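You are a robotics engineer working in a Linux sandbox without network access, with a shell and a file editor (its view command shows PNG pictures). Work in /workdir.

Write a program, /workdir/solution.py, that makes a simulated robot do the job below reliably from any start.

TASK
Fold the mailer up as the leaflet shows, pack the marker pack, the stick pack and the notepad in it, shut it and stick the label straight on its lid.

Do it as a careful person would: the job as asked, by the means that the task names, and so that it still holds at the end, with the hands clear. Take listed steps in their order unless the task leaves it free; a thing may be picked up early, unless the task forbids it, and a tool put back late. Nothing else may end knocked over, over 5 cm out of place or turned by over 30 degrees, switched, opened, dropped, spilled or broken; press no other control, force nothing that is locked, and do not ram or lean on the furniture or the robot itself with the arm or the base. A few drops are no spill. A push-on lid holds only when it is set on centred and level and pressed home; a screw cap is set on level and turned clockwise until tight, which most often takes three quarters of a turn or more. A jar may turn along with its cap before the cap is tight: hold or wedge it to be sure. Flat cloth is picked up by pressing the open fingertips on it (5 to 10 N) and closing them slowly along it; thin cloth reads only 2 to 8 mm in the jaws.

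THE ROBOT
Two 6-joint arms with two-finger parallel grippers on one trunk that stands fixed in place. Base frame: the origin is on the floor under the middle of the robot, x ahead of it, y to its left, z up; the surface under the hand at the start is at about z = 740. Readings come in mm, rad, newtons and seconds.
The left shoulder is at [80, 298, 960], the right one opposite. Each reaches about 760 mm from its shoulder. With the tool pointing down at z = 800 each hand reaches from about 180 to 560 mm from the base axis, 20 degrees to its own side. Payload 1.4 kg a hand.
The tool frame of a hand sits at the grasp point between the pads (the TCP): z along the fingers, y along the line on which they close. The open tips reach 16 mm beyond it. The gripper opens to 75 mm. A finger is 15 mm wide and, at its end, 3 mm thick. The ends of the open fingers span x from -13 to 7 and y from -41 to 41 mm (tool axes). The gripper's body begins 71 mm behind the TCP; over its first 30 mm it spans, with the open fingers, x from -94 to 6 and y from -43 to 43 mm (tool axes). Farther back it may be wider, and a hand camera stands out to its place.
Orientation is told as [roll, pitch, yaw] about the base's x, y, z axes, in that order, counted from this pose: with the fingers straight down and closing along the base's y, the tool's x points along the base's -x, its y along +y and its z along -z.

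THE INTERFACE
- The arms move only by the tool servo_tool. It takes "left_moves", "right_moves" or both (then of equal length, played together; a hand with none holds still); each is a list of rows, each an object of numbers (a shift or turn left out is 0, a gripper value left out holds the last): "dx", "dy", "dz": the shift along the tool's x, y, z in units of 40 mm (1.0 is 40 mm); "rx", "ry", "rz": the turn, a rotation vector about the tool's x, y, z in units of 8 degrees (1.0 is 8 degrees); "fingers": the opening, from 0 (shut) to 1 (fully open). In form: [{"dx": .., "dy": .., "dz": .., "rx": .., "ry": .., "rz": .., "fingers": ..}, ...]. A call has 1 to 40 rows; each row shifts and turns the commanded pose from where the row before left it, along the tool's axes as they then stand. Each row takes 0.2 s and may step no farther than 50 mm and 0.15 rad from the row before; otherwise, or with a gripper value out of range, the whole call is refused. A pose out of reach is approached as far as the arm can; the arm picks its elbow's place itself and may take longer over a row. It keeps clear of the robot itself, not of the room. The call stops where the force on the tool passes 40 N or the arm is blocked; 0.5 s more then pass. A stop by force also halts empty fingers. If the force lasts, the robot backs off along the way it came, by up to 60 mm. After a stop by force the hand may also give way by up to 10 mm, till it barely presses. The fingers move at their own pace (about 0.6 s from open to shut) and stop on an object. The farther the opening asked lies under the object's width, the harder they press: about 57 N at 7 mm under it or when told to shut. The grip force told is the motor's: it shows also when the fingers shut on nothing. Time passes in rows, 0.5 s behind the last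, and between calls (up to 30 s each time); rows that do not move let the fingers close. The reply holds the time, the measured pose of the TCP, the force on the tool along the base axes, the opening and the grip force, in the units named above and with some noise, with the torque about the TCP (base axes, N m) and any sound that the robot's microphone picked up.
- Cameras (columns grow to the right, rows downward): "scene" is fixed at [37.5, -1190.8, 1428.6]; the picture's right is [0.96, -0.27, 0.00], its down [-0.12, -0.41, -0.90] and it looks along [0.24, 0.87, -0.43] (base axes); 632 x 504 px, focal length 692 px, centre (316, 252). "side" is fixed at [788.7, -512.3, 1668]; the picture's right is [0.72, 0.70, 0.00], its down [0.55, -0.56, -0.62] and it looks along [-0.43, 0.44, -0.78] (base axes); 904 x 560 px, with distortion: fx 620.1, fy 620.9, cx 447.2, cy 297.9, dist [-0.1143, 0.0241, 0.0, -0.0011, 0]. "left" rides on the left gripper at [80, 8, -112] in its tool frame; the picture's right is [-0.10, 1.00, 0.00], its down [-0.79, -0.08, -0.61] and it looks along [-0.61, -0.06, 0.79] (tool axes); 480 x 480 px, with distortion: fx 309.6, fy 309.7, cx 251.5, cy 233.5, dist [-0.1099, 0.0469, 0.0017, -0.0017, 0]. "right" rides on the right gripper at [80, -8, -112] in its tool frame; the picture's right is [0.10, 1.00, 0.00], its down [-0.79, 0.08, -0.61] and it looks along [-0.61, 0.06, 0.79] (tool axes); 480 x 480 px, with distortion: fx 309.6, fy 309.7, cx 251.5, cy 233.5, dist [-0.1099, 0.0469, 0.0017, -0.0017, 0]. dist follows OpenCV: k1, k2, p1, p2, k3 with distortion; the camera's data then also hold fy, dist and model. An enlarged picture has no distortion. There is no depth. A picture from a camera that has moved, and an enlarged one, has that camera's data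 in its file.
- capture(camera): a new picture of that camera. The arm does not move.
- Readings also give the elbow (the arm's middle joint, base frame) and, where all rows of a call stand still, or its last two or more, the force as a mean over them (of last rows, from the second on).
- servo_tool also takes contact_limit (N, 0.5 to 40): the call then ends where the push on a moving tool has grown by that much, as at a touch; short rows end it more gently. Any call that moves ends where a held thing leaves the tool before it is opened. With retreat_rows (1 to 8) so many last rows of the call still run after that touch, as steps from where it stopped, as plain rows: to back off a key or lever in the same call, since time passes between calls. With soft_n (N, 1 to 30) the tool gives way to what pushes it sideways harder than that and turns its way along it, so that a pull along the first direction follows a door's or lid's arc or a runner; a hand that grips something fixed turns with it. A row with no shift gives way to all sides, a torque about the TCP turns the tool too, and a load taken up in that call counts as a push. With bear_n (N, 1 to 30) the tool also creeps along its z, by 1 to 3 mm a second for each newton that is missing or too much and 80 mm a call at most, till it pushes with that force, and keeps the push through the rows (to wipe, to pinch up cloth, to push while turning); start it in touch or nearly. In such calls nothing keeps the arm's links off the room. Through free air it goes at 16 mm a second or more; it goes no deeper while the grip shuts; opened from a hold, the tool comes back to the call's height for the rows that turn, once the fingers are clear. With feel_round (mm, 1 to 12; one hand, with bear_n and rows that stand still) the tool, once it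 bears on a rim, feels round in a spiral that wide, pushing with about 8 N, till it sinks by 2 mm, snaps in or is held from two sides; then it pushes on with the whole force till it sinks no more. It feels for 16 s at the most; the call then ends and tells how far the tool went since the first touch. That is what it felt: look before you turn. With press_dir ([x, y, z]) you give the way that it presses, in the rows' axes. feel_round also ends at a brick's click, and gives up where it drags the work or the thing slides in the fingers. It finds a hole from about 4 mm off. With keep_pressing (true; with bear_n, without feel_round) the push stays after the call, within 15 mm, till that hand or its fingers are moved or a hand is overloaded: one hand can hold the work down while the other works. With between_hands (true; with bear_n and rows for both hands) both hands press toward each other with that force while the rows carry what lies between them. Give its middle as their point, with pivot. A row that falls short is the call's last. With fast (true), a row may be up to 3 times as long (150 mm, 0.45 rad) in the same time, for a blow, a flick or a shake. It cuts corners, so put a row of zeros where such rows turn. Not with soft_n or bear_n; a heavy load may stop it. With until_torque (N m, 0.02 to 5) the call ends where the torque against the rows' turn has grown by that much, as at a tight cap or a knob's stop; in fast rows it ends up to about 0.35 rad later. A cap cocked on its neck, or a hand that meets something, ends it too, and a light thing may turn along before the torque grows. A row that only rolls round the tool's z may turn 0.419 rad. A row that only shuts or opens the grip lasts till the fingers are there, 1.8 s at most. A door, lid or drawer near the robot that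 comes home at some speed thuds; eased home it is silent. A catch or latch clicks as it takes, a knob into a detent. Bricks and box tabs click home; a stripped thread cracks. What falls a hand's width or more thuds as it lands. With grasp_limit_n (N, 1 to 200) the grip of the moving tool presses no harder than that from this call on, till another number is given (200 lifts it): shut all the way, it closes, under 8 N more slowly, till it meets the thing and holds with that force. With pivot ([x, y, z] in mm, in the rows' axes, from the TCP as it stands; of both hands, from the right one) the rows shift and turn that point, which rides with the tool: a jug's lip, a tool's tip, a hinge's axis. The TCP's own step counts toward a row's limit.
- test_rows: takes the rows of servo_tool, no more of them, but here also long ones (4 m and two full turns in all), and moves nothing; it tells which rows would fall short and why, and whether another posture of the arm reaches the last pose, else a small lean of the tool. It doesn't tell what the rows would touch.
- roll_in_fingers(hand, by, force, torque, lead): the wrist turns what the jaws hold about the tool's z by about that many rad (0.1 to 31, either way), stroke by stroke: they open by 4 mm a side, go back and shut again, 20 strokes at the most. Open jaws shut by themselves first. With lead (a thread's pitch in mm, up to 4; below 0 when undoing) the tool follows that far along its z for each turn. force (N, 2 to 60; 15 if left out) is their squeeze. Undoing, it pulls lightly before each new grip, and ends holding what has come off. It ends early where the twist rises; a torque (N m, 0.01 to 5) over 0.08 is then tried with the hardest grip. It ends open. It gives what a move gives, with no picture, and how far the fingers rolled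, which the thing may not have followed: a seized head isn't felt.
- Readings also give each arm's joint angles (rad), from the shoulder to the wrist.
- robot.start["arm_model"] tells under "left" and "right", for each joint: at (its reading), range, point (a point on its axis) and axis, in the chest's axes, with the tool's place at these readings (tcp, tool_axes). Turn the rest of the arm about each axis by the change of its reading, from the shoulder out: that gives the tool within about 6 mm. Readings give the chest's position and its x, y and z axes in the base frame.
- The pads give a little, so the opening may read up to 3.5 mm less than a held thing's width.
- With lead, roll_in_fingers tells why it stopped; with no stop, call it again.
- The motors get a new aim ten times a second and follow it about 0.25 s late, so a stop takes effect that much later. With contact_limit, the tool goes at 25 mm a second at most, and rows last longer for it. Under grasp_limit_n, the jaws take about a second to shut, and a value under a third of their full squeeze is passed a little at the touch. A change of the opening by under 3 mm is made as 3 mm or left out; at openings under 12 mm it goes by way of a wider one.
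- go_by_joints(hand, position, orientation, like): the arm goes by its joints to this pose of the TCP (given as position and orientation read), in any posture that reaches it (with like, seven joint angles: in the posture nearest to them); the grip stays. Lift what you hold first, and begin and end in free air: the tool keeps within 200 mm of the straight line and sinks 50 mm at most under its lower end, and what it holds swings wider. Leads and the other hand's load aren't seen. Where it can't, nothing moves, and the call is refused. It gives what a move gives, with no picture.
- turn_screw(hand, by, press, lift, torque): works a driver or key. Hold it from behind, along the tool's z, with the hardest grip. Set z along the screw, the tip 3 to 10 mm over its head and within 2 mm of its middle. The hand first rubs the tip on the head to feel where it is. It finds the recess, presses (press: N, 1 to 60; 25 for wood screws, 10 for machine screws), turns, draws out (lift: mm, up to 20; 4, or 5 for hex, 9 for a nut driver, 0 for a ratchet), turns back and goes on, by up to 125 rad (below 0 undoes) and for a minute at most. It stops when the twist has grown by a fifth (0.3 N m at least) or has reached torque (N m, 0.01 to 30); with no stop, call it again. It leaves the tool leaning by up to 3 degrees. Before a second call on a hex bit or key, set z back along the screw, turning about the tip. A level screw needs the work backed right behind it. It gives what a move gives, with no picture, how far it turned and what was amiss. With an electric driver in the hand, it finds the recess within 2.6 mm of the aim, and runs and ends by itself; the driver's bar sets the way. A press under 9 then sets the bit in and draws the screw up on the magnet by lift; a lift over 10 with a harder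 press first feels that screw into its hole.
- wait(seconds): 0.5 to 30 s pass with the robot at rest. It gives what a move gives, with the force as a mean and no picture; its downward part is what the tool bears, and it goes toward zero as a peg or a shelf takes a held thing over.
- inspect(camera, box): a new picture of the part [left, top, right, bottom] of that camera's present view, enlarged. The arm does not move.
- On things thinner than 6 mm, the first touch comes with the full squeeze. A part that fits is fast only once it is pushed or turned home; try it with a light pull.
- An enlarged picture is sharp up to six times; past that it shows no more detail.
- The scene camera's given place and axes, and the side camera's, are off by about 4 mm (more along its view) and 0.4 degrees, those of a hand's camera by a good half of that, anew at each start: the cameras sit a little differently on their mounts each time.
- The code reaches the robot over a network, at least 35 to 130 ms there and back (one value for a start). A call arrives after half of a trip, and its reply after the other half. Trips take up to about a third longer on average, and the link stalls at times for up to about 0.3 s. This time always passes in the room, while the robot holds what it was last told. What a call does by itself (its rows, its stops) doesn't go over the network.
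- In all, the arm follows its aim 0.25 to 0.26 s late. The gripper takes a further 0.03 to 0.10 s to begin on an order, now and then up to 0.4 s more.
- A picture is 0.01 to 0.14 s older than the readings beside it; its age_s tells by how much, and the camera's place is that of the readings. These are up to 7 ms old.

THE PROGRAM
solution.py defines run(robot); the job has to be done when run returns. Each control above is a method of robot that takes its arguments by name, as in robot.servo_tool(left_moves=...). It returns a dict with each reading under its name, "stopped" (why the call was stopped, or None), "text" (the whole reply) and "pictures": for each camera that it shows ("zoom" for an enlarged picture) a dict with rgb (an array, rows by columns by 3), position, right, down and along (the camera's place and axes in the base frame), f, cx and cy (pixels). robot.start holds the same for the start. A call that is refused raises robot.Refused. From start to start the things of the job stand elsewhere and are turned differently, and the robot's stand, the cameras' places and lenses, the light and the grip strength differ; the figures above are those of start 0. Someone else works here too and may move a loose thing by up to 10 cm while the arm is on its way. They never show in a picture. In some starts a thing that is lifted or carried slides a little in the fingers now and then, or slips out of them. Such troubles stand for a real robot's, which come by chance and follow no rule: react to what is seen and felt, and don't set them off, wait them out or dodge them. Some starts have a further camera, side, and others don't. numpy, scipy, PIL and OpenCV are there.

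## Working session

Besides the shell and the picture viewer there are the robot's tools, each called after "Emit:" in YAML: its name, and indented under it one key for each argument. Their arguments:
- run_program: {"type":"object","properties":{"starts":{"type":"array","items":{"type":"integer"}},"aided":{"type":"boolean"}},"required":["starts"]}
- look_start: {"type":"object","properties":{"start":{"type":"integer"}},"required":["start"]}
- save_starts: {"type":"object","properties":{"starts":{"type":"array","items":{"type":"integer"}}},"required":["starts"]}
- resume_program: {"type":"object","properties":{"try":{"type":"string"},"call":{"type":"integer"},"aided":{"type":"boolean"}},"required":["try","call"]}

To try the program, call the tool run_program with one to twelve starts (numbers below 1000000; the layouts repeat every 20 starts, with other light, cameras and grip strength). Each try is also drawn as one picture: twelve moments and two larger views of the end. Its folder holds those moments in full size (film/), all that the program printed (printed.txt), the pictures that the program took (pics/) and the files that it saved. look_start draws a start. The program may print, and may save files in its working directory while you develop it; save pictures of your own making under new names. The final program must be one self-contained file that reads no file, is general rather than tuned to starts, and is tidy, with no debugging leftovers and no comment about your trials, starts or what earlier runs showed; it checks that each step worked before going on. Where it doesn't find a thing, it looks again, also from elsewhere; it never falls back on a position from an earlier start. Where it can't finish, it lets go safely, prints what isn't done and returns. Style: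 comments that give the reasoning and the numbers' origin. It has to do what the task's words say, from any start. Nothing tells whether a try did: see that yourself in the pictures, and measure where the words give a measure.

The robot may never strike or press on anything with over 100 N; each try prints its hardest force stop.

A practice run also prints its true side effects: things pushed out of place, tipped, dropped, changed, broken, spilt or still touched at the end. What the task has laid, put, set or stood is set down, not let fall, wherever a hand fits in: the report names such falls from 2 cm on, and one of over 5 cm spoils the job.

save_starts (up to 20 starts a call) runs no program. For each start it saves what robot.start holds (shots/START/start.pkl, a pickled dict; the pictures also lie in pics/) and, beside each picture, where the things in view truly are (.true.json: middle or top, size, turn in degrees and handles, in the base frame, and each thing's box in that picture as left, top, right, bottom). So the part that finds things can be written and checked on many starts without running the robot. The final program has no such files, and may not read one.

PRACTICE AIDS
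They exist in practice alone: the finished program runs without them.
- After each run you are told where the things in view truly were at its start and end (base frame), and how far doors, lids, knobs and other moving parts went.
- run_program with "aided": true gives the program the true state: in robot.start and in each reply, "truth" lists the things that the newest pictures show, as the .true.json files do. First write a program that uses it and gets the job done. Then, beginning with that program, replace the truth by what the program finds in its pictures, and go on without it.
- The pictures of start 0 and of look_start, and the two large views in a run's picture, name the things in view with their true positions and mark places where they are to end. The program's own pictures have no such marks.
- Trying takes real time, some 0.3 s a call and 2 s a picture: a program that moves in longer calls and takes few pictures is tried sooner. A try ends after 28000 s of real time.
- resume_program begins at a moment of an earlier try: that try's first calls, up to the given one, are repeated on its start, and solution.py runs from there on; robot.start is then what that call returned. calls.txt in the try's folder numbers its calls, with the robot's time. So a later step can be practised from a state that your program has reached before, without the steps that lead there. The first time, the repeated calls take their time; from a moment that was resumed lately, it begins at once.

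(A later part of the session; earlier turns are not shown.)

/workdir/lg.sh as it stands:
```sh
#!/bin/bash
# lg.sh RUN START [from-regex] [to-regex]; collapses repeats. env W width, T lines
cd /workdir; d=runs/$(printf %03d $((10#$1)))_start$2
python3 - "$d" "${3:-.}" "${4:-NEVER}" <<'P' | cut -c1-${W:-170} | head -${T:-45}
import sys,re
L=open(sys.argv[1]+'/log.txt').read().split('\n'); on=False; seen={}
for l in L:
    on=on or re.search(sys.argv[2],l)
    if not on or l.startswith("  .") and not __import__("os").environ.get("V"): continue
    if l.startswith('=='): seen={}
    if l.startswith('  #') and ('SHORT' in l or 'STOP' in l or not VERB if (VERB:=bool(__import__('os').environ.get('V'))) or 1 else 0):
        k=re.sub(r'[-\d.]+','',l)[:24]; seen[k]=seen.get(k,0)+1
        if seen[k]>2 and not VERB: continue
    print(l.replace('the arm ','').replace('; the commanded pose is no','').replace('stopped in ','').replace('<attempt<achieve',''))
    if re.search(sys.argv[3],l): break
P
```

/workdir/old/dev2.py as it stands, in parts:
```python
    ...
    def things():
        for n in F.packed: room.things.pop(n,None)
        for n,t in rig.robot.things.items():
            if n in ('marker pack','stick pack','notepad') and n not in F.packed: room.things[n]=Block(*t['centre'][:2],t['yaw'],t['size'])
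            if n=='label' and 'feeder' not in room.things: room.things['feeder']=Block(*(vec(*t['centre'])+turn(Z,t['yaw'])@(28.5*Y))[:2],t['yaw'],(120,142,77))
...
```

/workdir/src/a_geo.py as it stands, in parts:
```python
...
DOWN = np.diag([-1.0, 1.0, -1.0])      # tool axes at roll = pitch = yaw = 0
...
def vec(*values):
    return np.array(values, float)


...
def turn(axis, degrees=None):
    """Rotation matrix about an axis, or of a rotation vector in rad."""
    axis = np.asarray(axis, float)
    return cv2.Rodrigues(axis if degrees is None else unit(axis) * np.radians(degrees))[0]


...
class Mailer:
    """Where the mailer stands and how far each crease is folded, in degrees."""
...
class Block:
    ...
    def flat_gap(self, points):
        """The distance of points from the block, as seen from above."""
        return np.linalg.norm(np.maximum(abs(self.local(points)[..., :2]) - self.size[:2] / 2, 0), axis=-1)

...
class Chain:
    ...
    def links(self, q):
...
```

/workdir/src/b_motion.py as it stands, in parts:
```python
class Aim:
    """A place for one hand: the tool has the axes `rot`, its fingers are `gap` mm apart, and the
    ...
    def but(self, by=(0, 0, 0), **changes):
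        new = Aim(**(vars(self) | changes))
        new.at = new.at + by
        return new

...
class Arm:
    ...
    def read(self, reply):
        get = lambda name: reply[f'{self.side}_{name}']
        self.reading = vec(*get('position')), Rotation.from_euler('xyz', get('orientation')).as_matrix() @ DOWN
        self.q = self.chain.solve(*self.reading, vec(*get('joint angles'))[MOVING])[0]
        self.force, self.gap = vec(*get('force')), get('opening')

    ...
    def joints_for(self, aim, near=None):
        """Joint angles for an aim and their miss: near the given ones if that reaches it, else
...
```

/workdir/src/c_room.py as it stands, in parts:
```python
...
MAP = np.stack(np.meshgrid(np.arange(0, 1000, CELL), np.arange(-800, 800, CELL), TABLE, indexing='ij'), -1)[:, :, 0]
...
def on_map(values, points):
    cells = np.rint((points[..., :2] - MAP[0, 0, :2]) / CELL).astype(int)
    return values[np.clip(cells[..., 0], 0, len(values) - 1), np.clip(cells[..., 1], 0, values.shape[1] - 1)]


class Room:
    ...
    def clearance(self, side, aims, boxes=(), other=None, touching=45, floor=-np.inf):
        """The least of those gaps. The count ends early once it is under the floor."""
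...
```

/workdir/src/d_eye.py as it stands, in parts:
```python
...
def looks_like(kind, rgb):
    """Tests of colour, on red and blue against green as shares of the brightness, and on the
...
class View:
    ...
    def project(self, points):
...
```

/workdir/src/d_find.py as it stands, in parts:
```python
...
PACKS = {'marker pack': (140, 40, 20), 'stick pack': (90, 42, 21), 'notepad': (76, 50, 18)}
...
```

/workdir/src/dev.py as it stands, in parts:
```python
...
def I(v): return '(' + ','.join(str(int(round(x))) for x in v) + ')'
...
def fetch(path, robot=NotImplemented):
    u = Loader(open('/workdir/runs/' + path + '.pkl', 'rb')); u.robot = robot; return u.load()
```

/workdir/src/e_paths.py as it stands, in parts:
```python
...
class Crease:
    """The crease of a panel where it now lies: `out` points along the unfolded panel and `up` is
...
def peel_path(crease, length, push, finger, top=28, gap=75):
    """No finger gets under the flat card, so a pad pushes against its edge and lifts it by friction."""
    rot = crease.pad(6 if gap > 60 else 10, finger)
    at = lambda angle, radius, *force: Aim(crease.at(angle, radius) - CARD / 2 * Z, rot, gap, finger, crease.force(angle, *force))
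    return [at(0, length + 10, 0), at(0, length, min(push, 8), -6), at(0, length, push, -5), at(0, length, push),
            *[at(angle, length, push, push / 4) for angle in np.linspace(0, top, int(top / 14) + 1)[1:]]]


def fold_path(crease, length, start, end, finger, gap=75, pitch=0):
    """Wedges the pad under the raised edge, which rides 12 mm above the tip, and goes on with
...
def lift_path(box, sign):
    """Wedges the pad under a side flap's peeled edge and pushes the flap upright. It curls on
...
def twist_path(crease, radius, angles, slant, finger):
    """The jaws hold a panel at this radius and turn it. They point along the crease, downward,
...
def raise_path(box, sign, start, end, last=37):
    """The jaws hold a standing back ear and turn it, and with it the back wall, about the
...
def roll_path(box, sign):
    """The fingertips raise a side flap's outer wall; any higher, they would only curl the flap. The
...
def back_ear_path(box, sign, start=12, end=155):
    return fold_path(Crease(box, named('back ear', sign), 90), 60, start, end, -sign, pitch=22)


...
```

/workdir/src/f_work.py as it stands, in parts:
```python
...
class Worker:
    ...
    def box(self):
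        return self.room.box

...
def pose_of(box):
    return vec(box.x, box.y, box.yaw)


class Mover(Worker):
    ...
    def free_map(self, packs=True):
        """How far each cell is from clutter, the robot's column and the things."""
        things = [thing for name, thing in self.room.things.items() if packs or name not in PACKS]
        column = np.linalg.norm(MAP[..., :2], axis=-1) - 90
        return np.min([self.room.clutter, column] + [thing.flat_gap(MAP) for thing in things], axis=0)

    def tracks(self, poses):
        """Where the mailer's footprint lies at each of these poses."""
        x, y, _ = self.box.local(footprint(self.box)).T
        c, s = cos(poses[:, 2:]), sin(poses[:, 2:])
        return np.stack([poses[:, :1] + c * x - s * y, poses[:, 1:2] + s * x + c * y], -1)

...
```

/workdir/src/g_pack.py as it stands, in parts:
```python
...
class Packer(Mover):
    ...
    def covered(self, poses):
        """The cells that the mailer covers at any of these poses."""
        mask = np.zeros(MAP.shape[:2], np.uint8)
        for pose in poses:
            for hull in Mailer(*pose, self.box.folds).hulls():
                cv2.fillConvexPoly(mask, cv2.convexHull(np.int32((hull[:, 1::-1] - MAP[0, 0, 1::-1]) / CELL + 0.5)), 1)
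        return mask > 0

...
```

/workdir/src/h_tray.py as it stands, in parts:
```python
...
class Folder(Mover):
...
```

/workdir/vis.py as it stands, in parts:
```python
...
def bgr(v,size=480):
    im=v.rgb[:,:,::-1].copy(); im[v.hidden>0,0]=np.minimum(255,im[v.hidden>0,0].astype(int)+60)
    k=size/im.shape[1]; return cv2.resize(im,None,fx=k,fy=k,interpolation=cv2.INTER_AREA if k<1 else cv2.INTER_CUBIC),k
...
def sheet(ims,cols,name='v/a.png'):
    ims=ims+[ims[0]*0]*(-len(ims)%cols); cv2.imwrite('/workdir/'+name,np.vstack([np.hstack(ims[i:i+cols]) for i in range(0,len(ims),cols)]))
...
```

View /workdir/v/a.png

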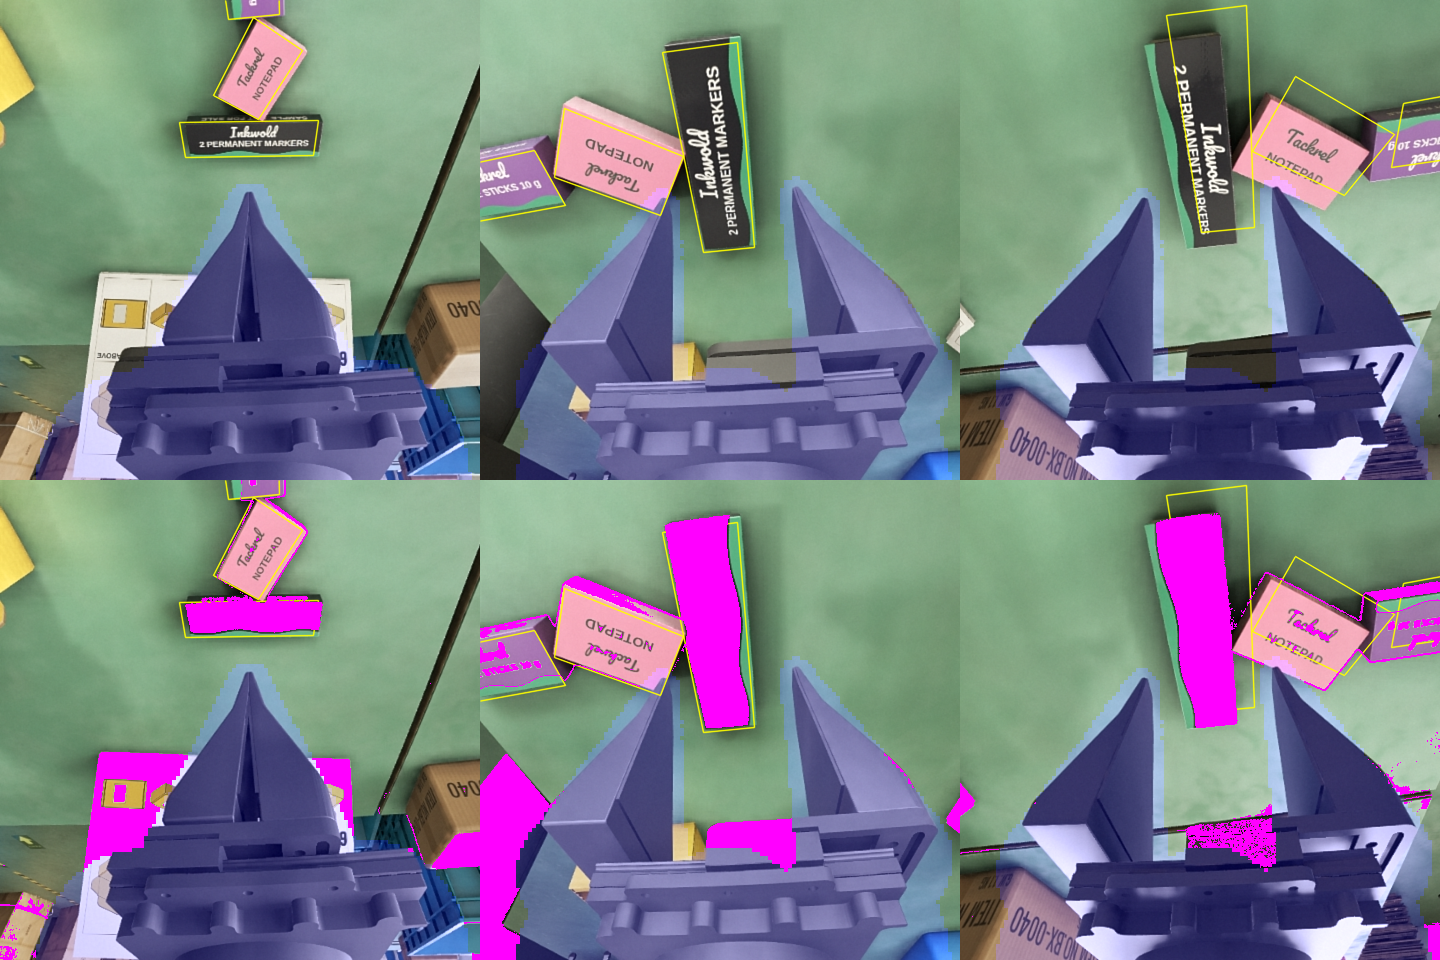

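```bash
cd /workdir && cat > k6.py <<'E'
exec(open('vis.py').read())
rig,room,eyes,spy=fetch('096_start23/cp_walls'); a=rig.arms['left']; c=a.chain
print(np.degrees(c.limits))
for q3 in (0,5,10,14,20,25,30,40,50):
    q=np.radians([0,40,q3,45,90,0]); p,rot,pts,ax=c.links(q); print(q3,round(np.linalg.norm(pts[3]-pts[1]),1),end='; ')
print()
for lean in (0,20,30,38,45,52,60,70):
    out=[]
    for x in (520,560,600,640,680,700,720,750):
        aim=Aim((x,332,760),turn(Y,-lean)@DOWN); q,m=a.joints_for(aim); out.append(f"{x}:{np.degrees(q[2]):.0f}/{np.degrees(q[3]):.0f}{'x' if m>1 else ''}")
    print(lean,*out)
E
python3 k6.py; V=1 T=30 W=170 ./lg.sh 96 34 '== walls' 'marker pack in tray' | cut -c1-150; grep -n 'nudge' runs/096_start25/log.txt | cut -c1-140
```

```text
[[-148.  173.]
 [ -88.  118.]
 [   2.  175.]
 [ -88.   88.]
 [   2.  178.]
 [-118.  118.]]
0 512.5; 5 514.7; 10 515.9; 14 516.2; 20 515.5; 25 513.7; 30 511.1; 40 502.8; 50 490.6; 
0 520:67/49 560:41/62 600:8/78x 640:8/77x 680:8/76x 700:8/75x 720:8/75x 750:8/74x
20 520:102/13 560:88/19 600:72/27 640:50/38 680:8/58x 700:8/57x 720:8/57x 750:8/56x
30 520:116/-5 560:104/1 600:90/7 640:74/14 680:53/25 700:36/33 720:8/47x 750:8/46x
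38 520:125/-20 560:114/-15 600:102/-9 640:88/-2 680:72/6 700:62/11 720:49/17 750:2/42x
45 520:133/-34 560:122/-28 600:111/-23 640:98/-17 680:84/-9 700:76/-5 720:66/-1 750:48/9
52 520:139/-48 560:129/-43 600:118/-37 640:106/-31 680:93/-24 700:86/-20 720:78/-16 750:64/-9
60 520:145/-67 560:135/-60 600:125/-54 640:113/-47 680:101/-40 700:95/-37 720:87/-33 750:75/-26
70 520:149/-88x 560:140/-82 600:130/-75 640:119/-67 680:108/-60 700:102/-56 720:95/-52 750:84/-46
== walls done, call 484, 1148s real, cpu 71, clock 860
  .#485 travel l(-313,267,41) e(2,-7,-9) F(-1,6,0) o0    > 
  .#491 touch left 25.0
  .#492 nudge l(-351,192,24) e(3,-2,-1) F(1,3,3) o0    > 
  .#493 nudge l(-346,191,61) e(5,0,-3) F(1,1,-3) o0    > 
  .#494 travel l(-346,69,260) e(-3,4,1) F(2,-6,-3) o0    > 
 #496 marker pack seen (628,375,125) err (4,5,0) z10 t0
  .#497 travel l(-353,200,79) e(-1,7,1) F(3,-6,1) o58    > 
 #499 marker pack seen (634,378,126) err (10,8,0) z10 t0
  .#500 travel l(-356,202,45) e(0,3,2) F(2,-8,1) o58    > 
  .#501 touch left 23.8
  .#502 carry l(-350,198,32) e(5,-2,2) F(0,-2,-2) o58    > 
  .#503 carry l(-352,201,38) e(4,1,8) F(0,-2,2) o0    > 
  .#505 carry l(-351,197,34) e(5,-3,4) F(-1,2,-1) o47    > 
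  .#506 carry l(-389,170,94) e(2,-2,-1) F(0,1,-2) o47    > 
  .#507 travel l(-92,-61,170) e(3,1,-1) F(2,3,0) o47    > 
  .#510 travel r(109,14,174) e(-3,-1,2) F(-2,4,1) o0    > 
 #514 look4 [414,30,-93] e(-2,3)+0.0 sh0.92 inner+=86+4
  .#515 travel r(367,-113,191) e(-1,-5,1) F(0,2,-1) o0    > 
  .#516 travel l(-1,-41,198) e(-1,-1,-1) F(-3,-4,-1) o47    > 
 #518 marker pack in tray true (-351,192,10) turn 38 tilt 0 seen None
44:  .#121 nudge l(-280,94,19) e(-1,-1,-1) F(-1,6,5) o0    > 
45:  .#122 nudge l(-279,94,58) e(1,0,-1) F(1,1,-2) o0    > 
```

```bash
cd /workdir && V=1 T=62 W=175 ./lg.sh 96 26 '== sf\+' 'Broke' | grep -v -E 'travel|withdraw' | sed -E 's/ +/ /g'
```

```text
== sf+ done, call 400, 816s real, cpu 61, clock 734
 .#403 pinch r(99,110,27) e(0,3,0) F(0,0,2) o36 > 
 .#404 pinch r(98,112,26) e(-1,5,-2) F(-1,0,1) o2 > at=(379,3,-90,0) backE+=89
 .#406 back_wall r(100,90,39) e(1,-8,-7) F(-2,3,-1) o2 > at=(366,-1,-90,0) back=16 backE+=90
 #411 look3 [366,0,-90] e(2,1)+0.1 sh0.89 back=16-0 backE-=94+1 backE+=89-0
 .#413 pinch l(-99,93,37) e(0,2,1) F(-1,0,2) o36 > 
 .#414 pinch l(-99,94,35) e(0,3,-2) F(-4,-7,0) o3 > at=(367,-2,-90,1) back=15 backE+=90 backE-=90
 .#418 back_wall l(-101,69,43) e(-2,-7,-3) F(1,2,4) o3 > at=(362,-2,-89,0) back=45
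 #423 look3 [362,-2,-89] e(2,2)+0.0 sh0.88 back=44-0 backE-=90-2 backE+=90+3
 .#425 pinch r(97,65,43) e(-2,1,0) F(1,0,2) o36 > 
 .#426 pinch r(97,67,41) e(-2,4,-2) F(-2,5,4) o3 > at=(362,-1,-89,0)
 .#430 back_wall r(100,47,36) e(1,-3,1) F(0,-2,9) o2 > at=(367,0,-90,0) backE+=89
 #435 look3 [368,0,-91] e(1,3)+0.5 sh0.81 back=80+0 backE-=90+1 backE+=89+1
 .#437 pinch l(-100,39,34) e(-1,2,0) F(-2,-3,1) o36 > backE+=88
 .#438 pinch l(-100,42,35) e(-1,5,0) F(-1,-1,2) o2 > at=(371,-1,-91,0) backE-=91
 .#442 back_wall l(-101,43,31) e(-2,-2,1) F(0,-2,6) o2 > at=(374,0,-92,0)
 .#443 bear l(-100,42,31) e(-1,-3,0) F(-1,-2,12) o2 > at=(375,0,-92,0)
 .#444 bear l(-102,41,29) e(-3,-4,-2) F(-1,-4,17) o2 > 
 .#445 bear l(-102,40,28) e(-3,-5,-3) F(0,-3,21) o2 > 
 #450 look3 [375,0,-92] e(0,1)-0.4 sh0.83 back=88-1 backE-=91-0 backE+=88+4
 .#452 lead l(-143,54,32) e(4,0,0) F(3,2,0) o3 > at=(393,33,-86,0) back=59 lid=-1 backE-=87 wing-=-1
 .#453 bear l(-144,53,30) e(3,-1,-1) F(0,-4,9) o3 > back=58 backE-=86
 .#454 bear l(-144,51,28) e(3,-4,-2) F(-1,-4,20) o3 > at=(393,34,-86,0) back=59
 .#455 bear l(-144,50,28) e(3,-4,-4) F(0,-2,17) o3 > back=58
 #460 look3 [393,34,-86] e(0,1)-0.0 sh0.80 back=58-1 backE-=86+4
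 .#462 roll r(112,31,80) e(-1,-3,-2) F(2,2,-2) o33 > at=(390,36,-88,1) outer+=85 inner+=39 backE-=88
 .#464 roll r(60,42,93) e(-2,8,9) F(5,-3,6) o60 > at=(392,35,-87,0) frontE+=93 backE+=92 outer+=90 top+=8 inner+=60 backE-=87
 .#465 roll r(64,64,71) e(-6,30,33) F(4,-4,16) o36 > at=(393,37,-87,1) backE+=93 outer+=91 top+=6 inner+=83
 .#466 roll r(85,70,68) e(-9,36,39) F(1,-2,16) o14 > at=(393,38,-87,1) top+=11 inner+=82 backE-=88
 .#467 roll r(94,71,68) e(-7,37,39) F(2,1,13) o0 > at=(393,38,-87,0) backE+=94 top+=13 inner+=70
 .#469 roll r(98,42,105) e(-2,8,6) F(0,2,0) o36 > at=(378,48,-95,2) outer+=78 top+=6 inner+=52 backE-=95 outer-=21
 #474 look3 [377,49,-96 t2] e(-3,0)+0.2 sh0.62 outer+=78-27 top+=6+3 inner+=44-3 backE-=96-5
 #474 look3 [377,49,-96 t2] e(-2,2)+0.7 sh0.63 outer+=78-26 top+=6-0 inner+=44-1 backE-=96-4
 #476 STOP: row 3 (right hand): the force on the tool passed its limit at 40 N (the readings are from
 .#477 after_stop l(-98,42,26) e(1,-7,-5) F(-1,-2,16) o3 > at=(385,44,-91,1) back=63
 #477 roll r(229,39,44) e(116,5,-38) F(-2,2,-5) o7 > 
 .#479 roll r(65,38,90) e(3,4,6) F(7,-1,5) o60 > at=(391,41,-88,0) frontE+=97 outer+=91 top+=8 inner+=64 backE-=90
 .#480 roll r(66,57,68) e(-4,23,30) F(7,-5,19) o37 > at=(394,44,-87,0) frontE+=116 backE+=93 inner+=91
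 .#481 roll r(89,66,72) e(-5,32,43) F(2,-6,22) o13 > frontE+=112 top+=10 inner+=87
 .#482 roll r(95,69,74) e(-6,35,45) F(4,0,19) o1 > frontE+=110 backE+=94 top+=14 inner+=76
 .#484 roll r(98,37,102) e(-2,3,3) F(1,1,-2) o36 > at=(393,45,-87,0) frontE+=94 backE+=91 outer+=75 top+=8 inner+=68
```

```bash
cd /workdir && cat > k6.py <<'E'
exec(open('vis.py').read())
rig,room,eyes,spy=fetch('096_start26/cp_sf+'); f=room.things['feeder']; print(I((f.x,f.y,f.yaw)),room.edge, I(pose_of(room.box)))
for name,side,fn in (('rollR','right',lambda b:roll_path(b,1)[:5]),('rollL','left',lambda b:roll_path(b,-1)[:5]),('raiseR','right',lambda b:raise_path(b,1,0,32,42)[::5]),('raiseL','left',lambda b:raise_path(b,-1,0,32,42)[::5])):
    print(name)
    for y in (-20,10,40,70):
        print(' ',y,[int(max(-99,room.clearance(side,fn(Mailer(x,y,-90,room.box.folds))))) for x in (345,360,375,390,405,420,435)])
E
python3 k6.py;  grep -h -E 'lead|back=8[0-9][-+]' runs/096_start*/log.txt | cut -c1-100 | head -30
```

```text
(294,-358,290) 165.0 (379,-2,-89)
rollR
  -20 [-15, -15, -15, -13, -18, -20, -20]
  10 [-15, -15, -15, -3, -5, -7, -8]
  40 [-15, -15, -6, 7, 12, 9, 10]
  70 [0, 7, 14, 22, 31, 33, 34]
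rollL
  -20 [13, 34, 34, 34, 34, 34, 34]
  10 [7, 32, 31, 31, 30, 30, 30]
  40 [5, 26, 25, 25, 24, 23, 23]
  70 [8, 16, 16, 16, 16, 15, 14]
raiseR
  -20 [67, 67, 67, 67, 67, 67, 67]
  10 [67, 67, 67, 67, 67, 67, 67]
  40 [67, 67, 67, 67, 67, 61, -99]
  70 [67, 67, 67, 67, 48, -99, -99]
raiseL
  -20 [67, 67, 67, 67, 67, 51, -99]
  10 [67, 67, 67, 67, 59, 50, 45]
  40 [67, 67, 66, 53, 39, 27, 17]
  70 [67, 59, 46, 33, 21, 11, 4]
 #575 look3 [398,-1,-93] e(-1,-2)+0.4 sh0.86 back=89-2 backE-=89+3 backE+=90-0
 #543 look3 [404,19,-93] e(-1,1)+0.1 sh0.88 back=87+0 backE-=90+3 backE+=90+0
 #575 look4 [405,19,-91] e(-2,1)-0.5 sh0.90 back=89-1 front=88+2 backE-=90+4
 #526 look3 [417,9,-92] e(3,3)+0.2 sh0.85 back=88-1 backE-=89+0 backE+=89-2 top+=5-6 inner+=37+6
 #558 look4 [420,7,-90] e(1,3)+0.3 sh0.87 back=89-1 front=89+2 top+=5-6 inner+=37+6
 #520 look3 [387,166,-88] e(-2,0)+0.0 sh0.86 back=84-0 backE-=90-1 backE+=90-0
 #535 look3 [397,167,-88] e(-2,0)+0.4 sh0.74 back=88-1 backE-=89-3 backE+=90+1
 #567 look4 [396,168,-88] e(-2,1)+0.2 sh0.86 back=89-1 front=88+1
 #435 look3 [368,0,-91] e(1,3)+0.5 sh0.81 back=80+0 backE-=90+1 backE+=89+1
 #450 look3 [375,0,-92] e(0,1)-0.4 sh0.83 back=88-1 backE-=91-0 backE+=88+4
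  .#452 lead l(-143,54,32) e(4,0,0) F(3,2,0) o3    > at=(393,33,-86,0) back=59 lid=-1 backE-=87 wing
 #547 look3 [400,26,-93] e(0,1)+0.4 sh0.87 back=80-0 backE-=90+2 backE+=89+1 top-=11-7 inner-=31+8
 #562 look3 [404,22,-94] e(-1,0)+0.0 sh0.86 back=88-0 backE-=91-3 backE+=90+2 top-=11-7 inner-=31+8
  .#564 lead l(-157,11,32) e(2,-1,0) F(2,3,0) o2    > at=(431,63,-69,0) lid=-3 backE-=77 outer-=20 w
 #572 look3 [432,64,-69] e(-1,1)+0.1 sh0.75 back=88-2 backE-=77+11 top-=11-6 inner-=31+9
 #604 look4 [435,66,-70] e(-1,1)-0.2 sh0.82 back=89-1 front=90+0 backE-=78+8 top-=11-7 inner-=31+9
 #565 look3 [379,149,-97] e(0,3)-0.1 sh0.82 back=88-1 backE-=91-1 backE+=90+1
 #597 look4 [383,150,-98] e(1,3)-0.6 sh0.88 back=88-1 front=90+2
 #576 look3 [389,-22,-93] e(1,1)-0.5 sh0.88 back=80-0 backE-=90+4 backE+=89+1 top-=1+4
 #592 look3 [392,-25,-95] e(1,0)+0.0 sh0.88 back=88-0 backE-=90+0 backE+=90+2 top-=1+5 inner-=38-4
 #400 look3 [402,27,-90] e(-1,2)+0.1 sh0.88 back=84-0 backE-=90+4 backE+=91+1 top-=6+4
 #415 look3 [408,25,-91] e(-3,1)-0.5 sh0.92 back=89-1 backE-=90+1 backE+=91+4 top-=6+4
 #573 look3 [402,73,-92] e(-1,1)+0.0 sh0.86 back=88+0 backE-=90+0 backE+=90+0
 #605 look4 [405,72,-90] e(-2,2)-0.1 sh0.88 back=89-1 front=88+2
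```

```bash
cd /workdir && T=34 W=150 ./lg.sh 96 24 'START|.' 'UNFIN' | sed -E 's/ +/ /g' | grep -v '== fe\|== be\|E[-+]=' ; V=1 T=12 W=170 ./lg.sh 96 24 '== sf-' 'Broke'
```

```text
== survey done, call 111, 152s real, cpu 14, clock 172
 #114 stick pack seen (455,474,126) err (2,6,4) z10 t0
 #124 stick pack seen (512,498,117) err (2,1,-1) z10 t0
 #132 look4 [413,218,-141] e(1,0)+0.3 sh0.93 
 #149 look4 [344,142,-120] e(1,0)-0.4 sh0.93 
 #166 look4 [360,131,-112] e(1,-1)+0.4 sh0.92 
== lay done, call 166, 255s real, cpu 25, clock 259
 #183 look4 [417,136,-111] e(0,0)-0.3 sh0.91 
 #203 look3 [418,137,-111] e(1,-1)-0.4 sh0.91 front=0-0
 #231 look3 [419,139,-112] e(1,0)+0.3 sh0.90 front=0-0
 #259 look3 [421,142,-112] e(1,0)-0.5 sh0.91 front=0-0
 #287 look3 [424,143,-113] e(1,-1)-0.5 sh0.90 front=1-0
!! Broke off: could not raise the front wall
 #325 look3 [424,145,-114] e(1,0)+0.2 sh0.90 front=11-0
== front done, call 341, 599s real, cpu 52, clock 563
 #381 look4 [326,128,-101] e(1,0)-0.1 sh0.92 
 #398 look4 [352,134,-98] e(1,0)+0.1 sh0.91 
 #415 look4 [374,117,-88] e(0,0)-0.1 sh0.89 
 #421 travel r(139,-94,69) e(2,1,0) F(3,-1,0) o70 IK3 > 
 #489 look4 [357,138,-106] e(0,0)-0.2 sh0.91 
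 #506 look4 [361,136,-111] e(1,0)-0.2 sh0.91 
== sf- done, call 578, 1181s real, cpu 88, clock 1009
  .#579 travel r(447,98,195) e(-3,-1,5) F(0,-2,-1) o0    > 
  .#580 travel l(-28,-1,27) e(2,-1,-1) F(-2,0,3) o0    > 
  .#581 press l(-28,-3,2) e(2,-3,2) F(-2,-4,16) o0    > 
  .#582 press l(-31,-5,1) e(-1,-5,-2) F(0,-1,22) o0    > 
  .#583 press l(-31,-6,1) e(-1,-6,-2) F(0,-1,26) o0    > 
  .#584 travel r(246,1,20) e(-3,1,0) F(2,-2,0) o75    > 
  .#589 touch right -0.4
  .#590 peel r(235,-1,-1) e(-4,-1,0) F(10,-1,5) o75    > 
  .#591 peel r(235,-1,0) e(-4,-1,0) F(11,-2,4) o75 l(-29,-5,1) e(1,-5,-2) F(-1,2,20) o0    > 
  .#592 peel r(195,2,53) e(-19,2,0) F(3,-1,1) o75 l(-28,-5,1) e(2,-5,-2) F(-2,-1,15) o0    > outer+=7 top+=17 inner+=44
  .#594 peel r(258,-1,33) e(-3,-1,1) F(-3,3,-1) o75 l(-29,-5,1) e(1,-5,-2) F(0,1,18) o0    > outer+=0 top+=5 inner+=23
```

```bash
cd /workdir && V=1 T=40 W=150 ./lg.sh 96 24 '#594 peel' 'UNFIN' | sed -E 's/ +/ /g' | grep -v -E 'press|travel l'; cat > k6.py <<'E'
exec(open('vis.py').read())
rig,room,eyes,spy=fetch('096_start24/cp_sf-'); f=room.things['feeder']; print(I((f.x,f.y,f.yaw)),room.edge, I(pose_of(room.box)),{k:I((t.x,t.y,t.yaw)) for k,t in room.things.items()})
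E
python3 k6.py
```

```text
 .#594 peel r(258,-1,33) e(-3,-1,1) F(-3,3,-1) o75 l(-29,-5,1) e(1,-5,-2) F(0,1,18) o0 > outer+=0 top+=5 inner+=23
 .#595 travel r(275,65,131) e(2,-4,-1) F(-2,4,0) o75 > 
 #599 look3 [357,127,-111] e(2,0)+0.4 sh0.86 outer+=0-1 top+=5+5 inner+=23-5 top-=21-5 inner-=18+9
!! Broke off: the right hand has no room
 .#600 withdraw l(-27,3,6) e(3,4,3) F(1,1,1) o26 > at=(356,132,-111,0)
 .#601 withdraw l(-32,-9,49) e(0,0,2) F(0,0,-2) o26 > 
 .#603 travel r(451,96,190) e(2,-1,0) F(0,-3,-1) o75 > 
 .#607 travel r(80,-70,196) e(-3,2,-2) F(4,0,-2) o75 > 
 #611 look4 [356,132,-111] e(1,0)+0.3 sh0.87 front=77+1 frontE+=89+1 backE+=94+1 outer+=0-1 top+=5+5 inner+=22-5 frontE-=90+1 backE-=95+0 outer-=26-0 
 .#613 travel r(131,1,26) e(-1,1,-2) F(0,0,2) o0 > 
 .#617 stroke l(-52,-1,3) e(-1,6,1) F(-3,4,8) o0 r(133,67,2) e(10,-18,-1) F(4,-8,12) o0 > at=(370,121,-100,0) outer-=25
 .#618 stroke l(-48,-6,4) e(2,11,1) F(-1,5,5) o0 r(131,77,1) e(14,-21,-2) F(6,-8,13) o0 > at=(371,119,-97,0)
 .#619 stroke l(-48,-9,4) e(4,13,1) F(-1,4,5) o0 r(129,83,2) e(18,-22,-1) F(4,-8,12) o0 > at=(372,119,-96,0)
 .#620 let_go l(-47,-7,35) e(1,2,1) F(-1,0,-2) o0 r(128,81,31) e(-1,-3,-1) F(-1,0,-2) o0 > 
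 .#624 travel r(158,15,126) e(-2,1,-2) F(-1,4,0) o0 > 
 #628 look4 [372,119,-96] e(2,0)+0.3 sh0.90 top+=5+5 inner+=22-4 top-=21-7 inner-=18+9
 .#630 travel r(131,-42,27) e(-1,2,-1) F(0,1,2) o0 > 
 .#634 stroke l(-70,-11,3) e(-1,2,-1) F(2,5,5) o0 r(137,-35,2) e(3,-9,-2) F(1,-7,10) o0 > at=(371,120,-94,0)
 .#635 stroke l(-70,-18,4) e(0,2,-1) F(1,4,5) o0 r(137,-30,2) e(4,-12,-2) F(0,-8,12) o0 > at=(371,121,-92,0)
 .#636 stroke l(-71,-19,4) e(0,1,-1) F(1,3,4) o0 r(137,-28,2) e(5,-14,-2) F(1,-9,12) o0 > at=(371,122,-91,0)
 .#637 let_go l(-72,-21,33) e(0,-2,0) F(-1,0,-2) o0 r(138,-30,32) e(1,-2,0) F(-1,0,-2) o0 > at=(371,122,-90,0)
 .#641 travel r(157,15,127) e(-2,1,-1) F(0,3,0) o0 > 
 #645 look4 [371,122,-90] e(2,-1)-0.3 sh0.90 top+=5+5 top-=21-8 inner-=18+9
 .#646 travel r(451,-79,192) e(0,-2,2) F(-1,-3,-1) o0 > 
(411,-214,258) 165.0 (356,126,-111) {'feeder': '(411,-214,258)', 'marker pack': '(325,536,38)', 'notepad': '(235,398,78)', 'stick pack': '(512,498,117)'}
```

```bash
cd /workdir && cat > k6.py <<'E'
exec(open('vis.py').read())
rig,room,eyes,spy=fetch('096_start24/cp_sf-')
for k in PACKS: room.things.pop(k)
F=Folder(rig,room,eyes); free=F.free_map(); folds=room.box.folds
steps={'front':('left',lambda b:peel_path(Crease(b,'front',-32),64,15,-1,gap=36)[::3]+fold_path(Crease(b,'front',-80),64,12,130,-1,45)[::3]),
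'fe+':('right',lambda b:twist_path(Crease(b.but({'front':88}),'front ear+',-108),40,(20,150),0,1)),
'be+':('right',lambda b:peel_path(Crease(b,'back ear+',90),60,6,-1)[::2]+back_ear_path(b,1)[::3]),
'sf+':('right',lambda b:peel_path(Crease(b,'top+',0),70,9,-1,50)[::2]+lift_path(b,1)[::2]),
'rollR':('right',lambda b:roll_path(b,1)[:5]),'raiseL':('left',lambda b:raise_path(b,-1,0,32,42)[::5]),'raiseR':('right',lambda b:raise_path(b,1,0,32,42)[::5])}
ys=range(110,260,20)
for yaw in (-125,-110,-90,-70):
    print('yaw',yaw,'   Y=',list(ys),' X=330,370,410')
    for name,(side,fn) in [('blank',(None,None)),*steps.items()]:
        row=[]
        for x in (330,370,410):
            g=[on_map(free,F.tracks(np.array([[x,y,yaw]],float))).min()-10 if side is None else room.clearance(side,fn(Mailer(x,y,yaw,folds)),floor=-20) for y in ys]
            row.append(''.join('x' if v<-99 else '-' if v<0 else '0' if v<5 else '1' if v<12 else '#' for v in g))
        print(f'  {name:7}',*row)
E
python3 k6.py
```

```text
yaw -125    Y= [110, 130, 150, 170, 190, 210, 230, 250]  X=330,370,410
  blank   1####### ######1- #####1--
  front   --xxxxxx ##xxxxxx #xxxxxxx
  fe+     xxxxxxxx xxxxxxxx xxxxxxxx
  be+     --1###1x --1##--x --##xxxx
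  sf+     xxxxxxxx -------- --------
  rollR   xxxxxxxx xxxxxxxx xxxxxxxx
  raiseL  ######## ######## #####0--
  raiseR  #######x ######-x ####1xxx
yaw -110    Y= [110, 130, 150, 170, 190, 210, 230, 250]  X=330,370,410
  blank   #######0 0##0---- 0#1-----
  front   -------- ------xx ######xx
  fe+     xxxxxxxx xxxxxxxx xxxxxxxx
  be+     -1####-x -###0xx- 1##x-xxx
  sf+     -------- ----1#xx -----xxx
  rollR   xxxxxxxx xxxxxxxx --------
  raiseL  ######## ######## ###1----
  raiseR  ######-x ####-xxx ##xxxxxx
yaw -90    Y= [110, 130, 150, 170, 190, 210, 230, 250]  X=330,370,410
  blank   0#------ 01------ --------
  front   -------- -----xxx ########
  fe+     xxxxxxxx #xxxxxxx ##xxxxxx
  be+     ###0-xxx #xxxxxxx xxxxxxxx
  sf+     ----##xx ----xxxx --xxxxxx
  rollR   -----0## -----0## -----1##
  raiseL  ######## ######## ########
  raiseR  ##1xxxxx -xxxxxxx xxxxxxxx
yaw -70    Y= [110, 130, 150, 170, 190, 210, 230, 250]  X=330,370,410
  blank   -11----- -------- --------
  front   -------- -------- ########
  fe+     ####1xxx ###-xxxx ##xxxxxx
  be+     xxxxxxxx xxxxxxxx xxxxxxxx
  sf+     --1xxxx- -xxxxxxx xxxxxxxx
  rollR   ---01### ----1### ----####
  raiseL  ######## ######## ########
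  raiseR  xxxxxxxx xxxxxxxx xxxxxxxx
```

```bash
cd /workdir && cat > k6.py <<'E'
exec(open('vis.py').read())
rig,room,eyes,spy=fetch('096_start24/cp_sf-')
im=np.full((*MAP.shape[:2],3),255,np.uint8); im[room.green>0]=(150,220,150); im[room.clutter==0]=(0,0,0)
for k,t in room.things.items(): im[t.flat_gap(MAP)==0]=(0,0,255)
im[Packer(rig,room,eyes).covered(np.array([[370,170,-90]]))]//=2
a=cv2.resize(im[::-1,::-1],None,fx=2.2,fy=2.2,interpolation=0)
f=sorted(glob.glob('shots/4/pics/*.png')); print(f); b=cv2.imread([x for x in f if 'scene' in x][0]); b=cv2.resize(b,(int(b.shape[1]*a.shape[0]/b.shape[0]),a.shape[0]))
cv2.imwrite('v/a.png',np.hstack([a,b]))
print({k:(I(t.get('centre',[0])),t.get('size')) for k,t in spy.things.items() if not k.startswith('mailer')})
E
python3 k6.py
```

```text
['shots/4/pics/000_left.png', 'shots/4/pics/000_right.png', 'shots/4/pics/000_scene.png', 'shots/4/pics/000_side.png']
{'marker pack': ('(323,533,750)', [140.0, 40.0, 20.0]), 'stick pack': ('(509,497,750)', [90.0, 42.0, 21.0]), 'notepad': ('(234,398,749)', [76.0, 50.0, 18.0]), 'label': ('(385,-205,815)', [60.0, 85.0, 0.0]), 'label feeder': ('(425,-214,777)', [120.0, 118.0, 75.0]), 'leaflet': ('(730,444,873)', [420.0, 193.0, 265.0])}
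```

View /workdir/v/a.png

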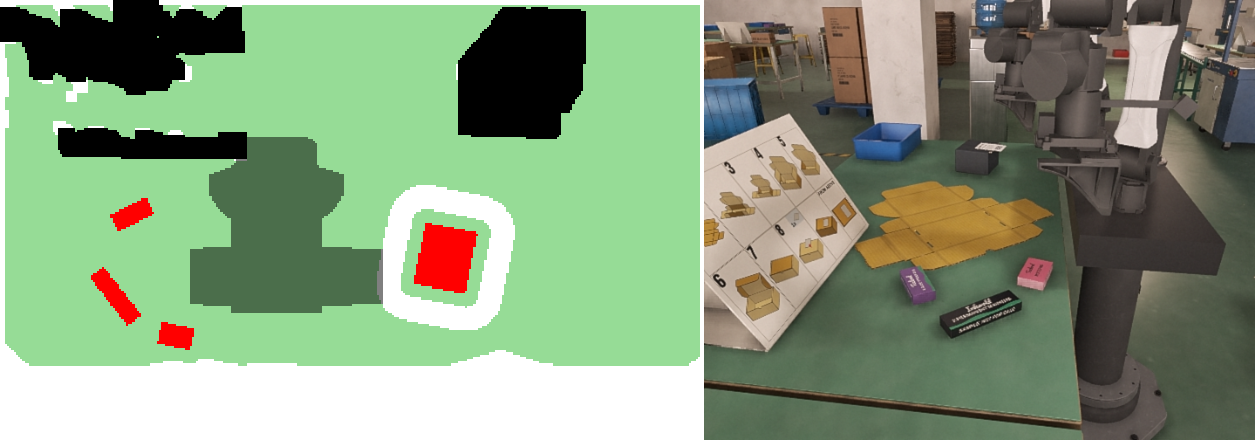

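```bash
cd /workdir && for s in 32 34; do echo "--- $s"; V=1 T=46 W=165 ./lg.sh 96 $s '== shut' 'LABEL|Broke' | sed -E 's/ +/ /g; s/ F\([-0-9,]+\)//' | grep -v -E 'settle|travel l|let_go|> $' | head -24; done
```

```text
--- 32
== shut done, call 938, 2460s real, cpu 118, clock 1610
 .#957 pick r(279,-215,87) e(-1,-1,3) o40 > L=(355,-285,825,-63,0,815,835)
 .#958 pick r(281,-217,83) e(1,-2,0) o14 > L=(354,-285,824,-63,0,815,833)
 .#959 pick r(280,-214,86) e(0,1,2) o0 > L=(355,-284,826,-62,0,815,836)
 .#961 pick r(278,-214,173) e(-2,1,4) o0 > L=(345,-289,890,-62,49,859,922)
 .#962 travel r(24,-5,143) e(0,-1,-3) o0 > L=(482,5,862,-75,46,831,893)
 #967 look3 [461,23,-75] e(1,2)+0.1 sh0.90 wing+=95-5 wing-=94-4
 .#977 stick r(-4,-40,86) e(1,-1,-3) o0 > inner+=87 L=(450,25,822,-72,18,807,838)
 #979 SHORT left hand : row 1 (row 1: joint 4 at its end (1 is at the shoulder); short by 13.0 mm and 0.017 rad) press<stick<see_through<drive {'l': '(28,76,15,84,7
 #980 press l(19,9,91) e(-1,-1,28) o0 > L=(451,25,822,-72,17,806,837)
 .#981 press l(18,19,58) e(-2,9,-8) o0 > L=(451,25,822,-72,23,806,838)
 .#983 stick r(-3,-40,85) e(2,0,-3) o14 > L=(450,25,821,-72,24,806,837)
 .#984 stick r(-4,-85,91) e(0,0,-2) o14 > L=(446,25,805,-72,2,804,807)
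 #996 look4 [461,23,-75] e(1,2)+0.1 sh0.91 wing+=95-5 wing-=94-4
 .#999 press r(21,28,66) e(1,-4,3) o36 > lid=92 flap=88 L=(447,25,805,-72,2,804,807)
--- 34
== shut done, call 1057, 2703s real, cpu 135, clock 1886
 .#1073 pick r(293,86,84) e(0,0,-3) o40 > L=(641,-244,824,-122,0,815,832)
 .#1074 pick r(292,88,84) e(-1,1,-3) o14 > L=(644,-246,824,-122,11,815,832)
 .#1075 pick r(293,89,87) e(1,2,0) o0 > L=(642,-246,826,-122,0,815,836)
 .#1077 pick r(293,86,170) e(1,-1,-2) o0 > L=(630,-242,886,-122,50,853,918)
 .#1078 travel r(18,-4,142) e(-2,0,-2) o0 > L=(472,12,861,-75,48,830,893)
 #1083 look3 [454,24,-74] e(-2,2)-0.2 sh0.89 wing+=96-6 wing-=95-5
 .#1088 travel r(326,38,199) e(2,4,-1) o0 > L=(600,-273,931,-150,86,880,981)
!! Broke off: the label is out of reach
```

```bash
cd /workdir && cat > k6.py <<'E'
exec(open('vis.py').read())
ims=[]
for s,lo,hi in ((32,968,975),(34,1084,1087)):
    R=[v for v in fetch(f'096_start{s}/rec') if lo<=v.n<=hi]; print([(v.name,v.n) for v in R])
    for v in (R+R)[:4]:
        im,k=bgr(v,370); m=cv2.resize(np.uint8(looks_like('label',np.moveaxis(v.layers,2,0))&(v.hidden==0)),im.shape[1::-1],interpolation=0)>0
        im[m]=(im[m]*(1,.55,1)); o=np.zeros((370,370,3),np.uint8); o[:min(370,len(im))]=im[:370]
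        c=v.project(vec(*v.things['label']['centre']))*k; cv2.circle(o,tuple(map(int,c)),4,(0,255,255),-1); ims.append(o)
sheet(ims,4)
E
python3 k6.py
```

```text
[('scene', 969), ('side', 970)]
[('scene', 1085), ('side', 1086)]
```

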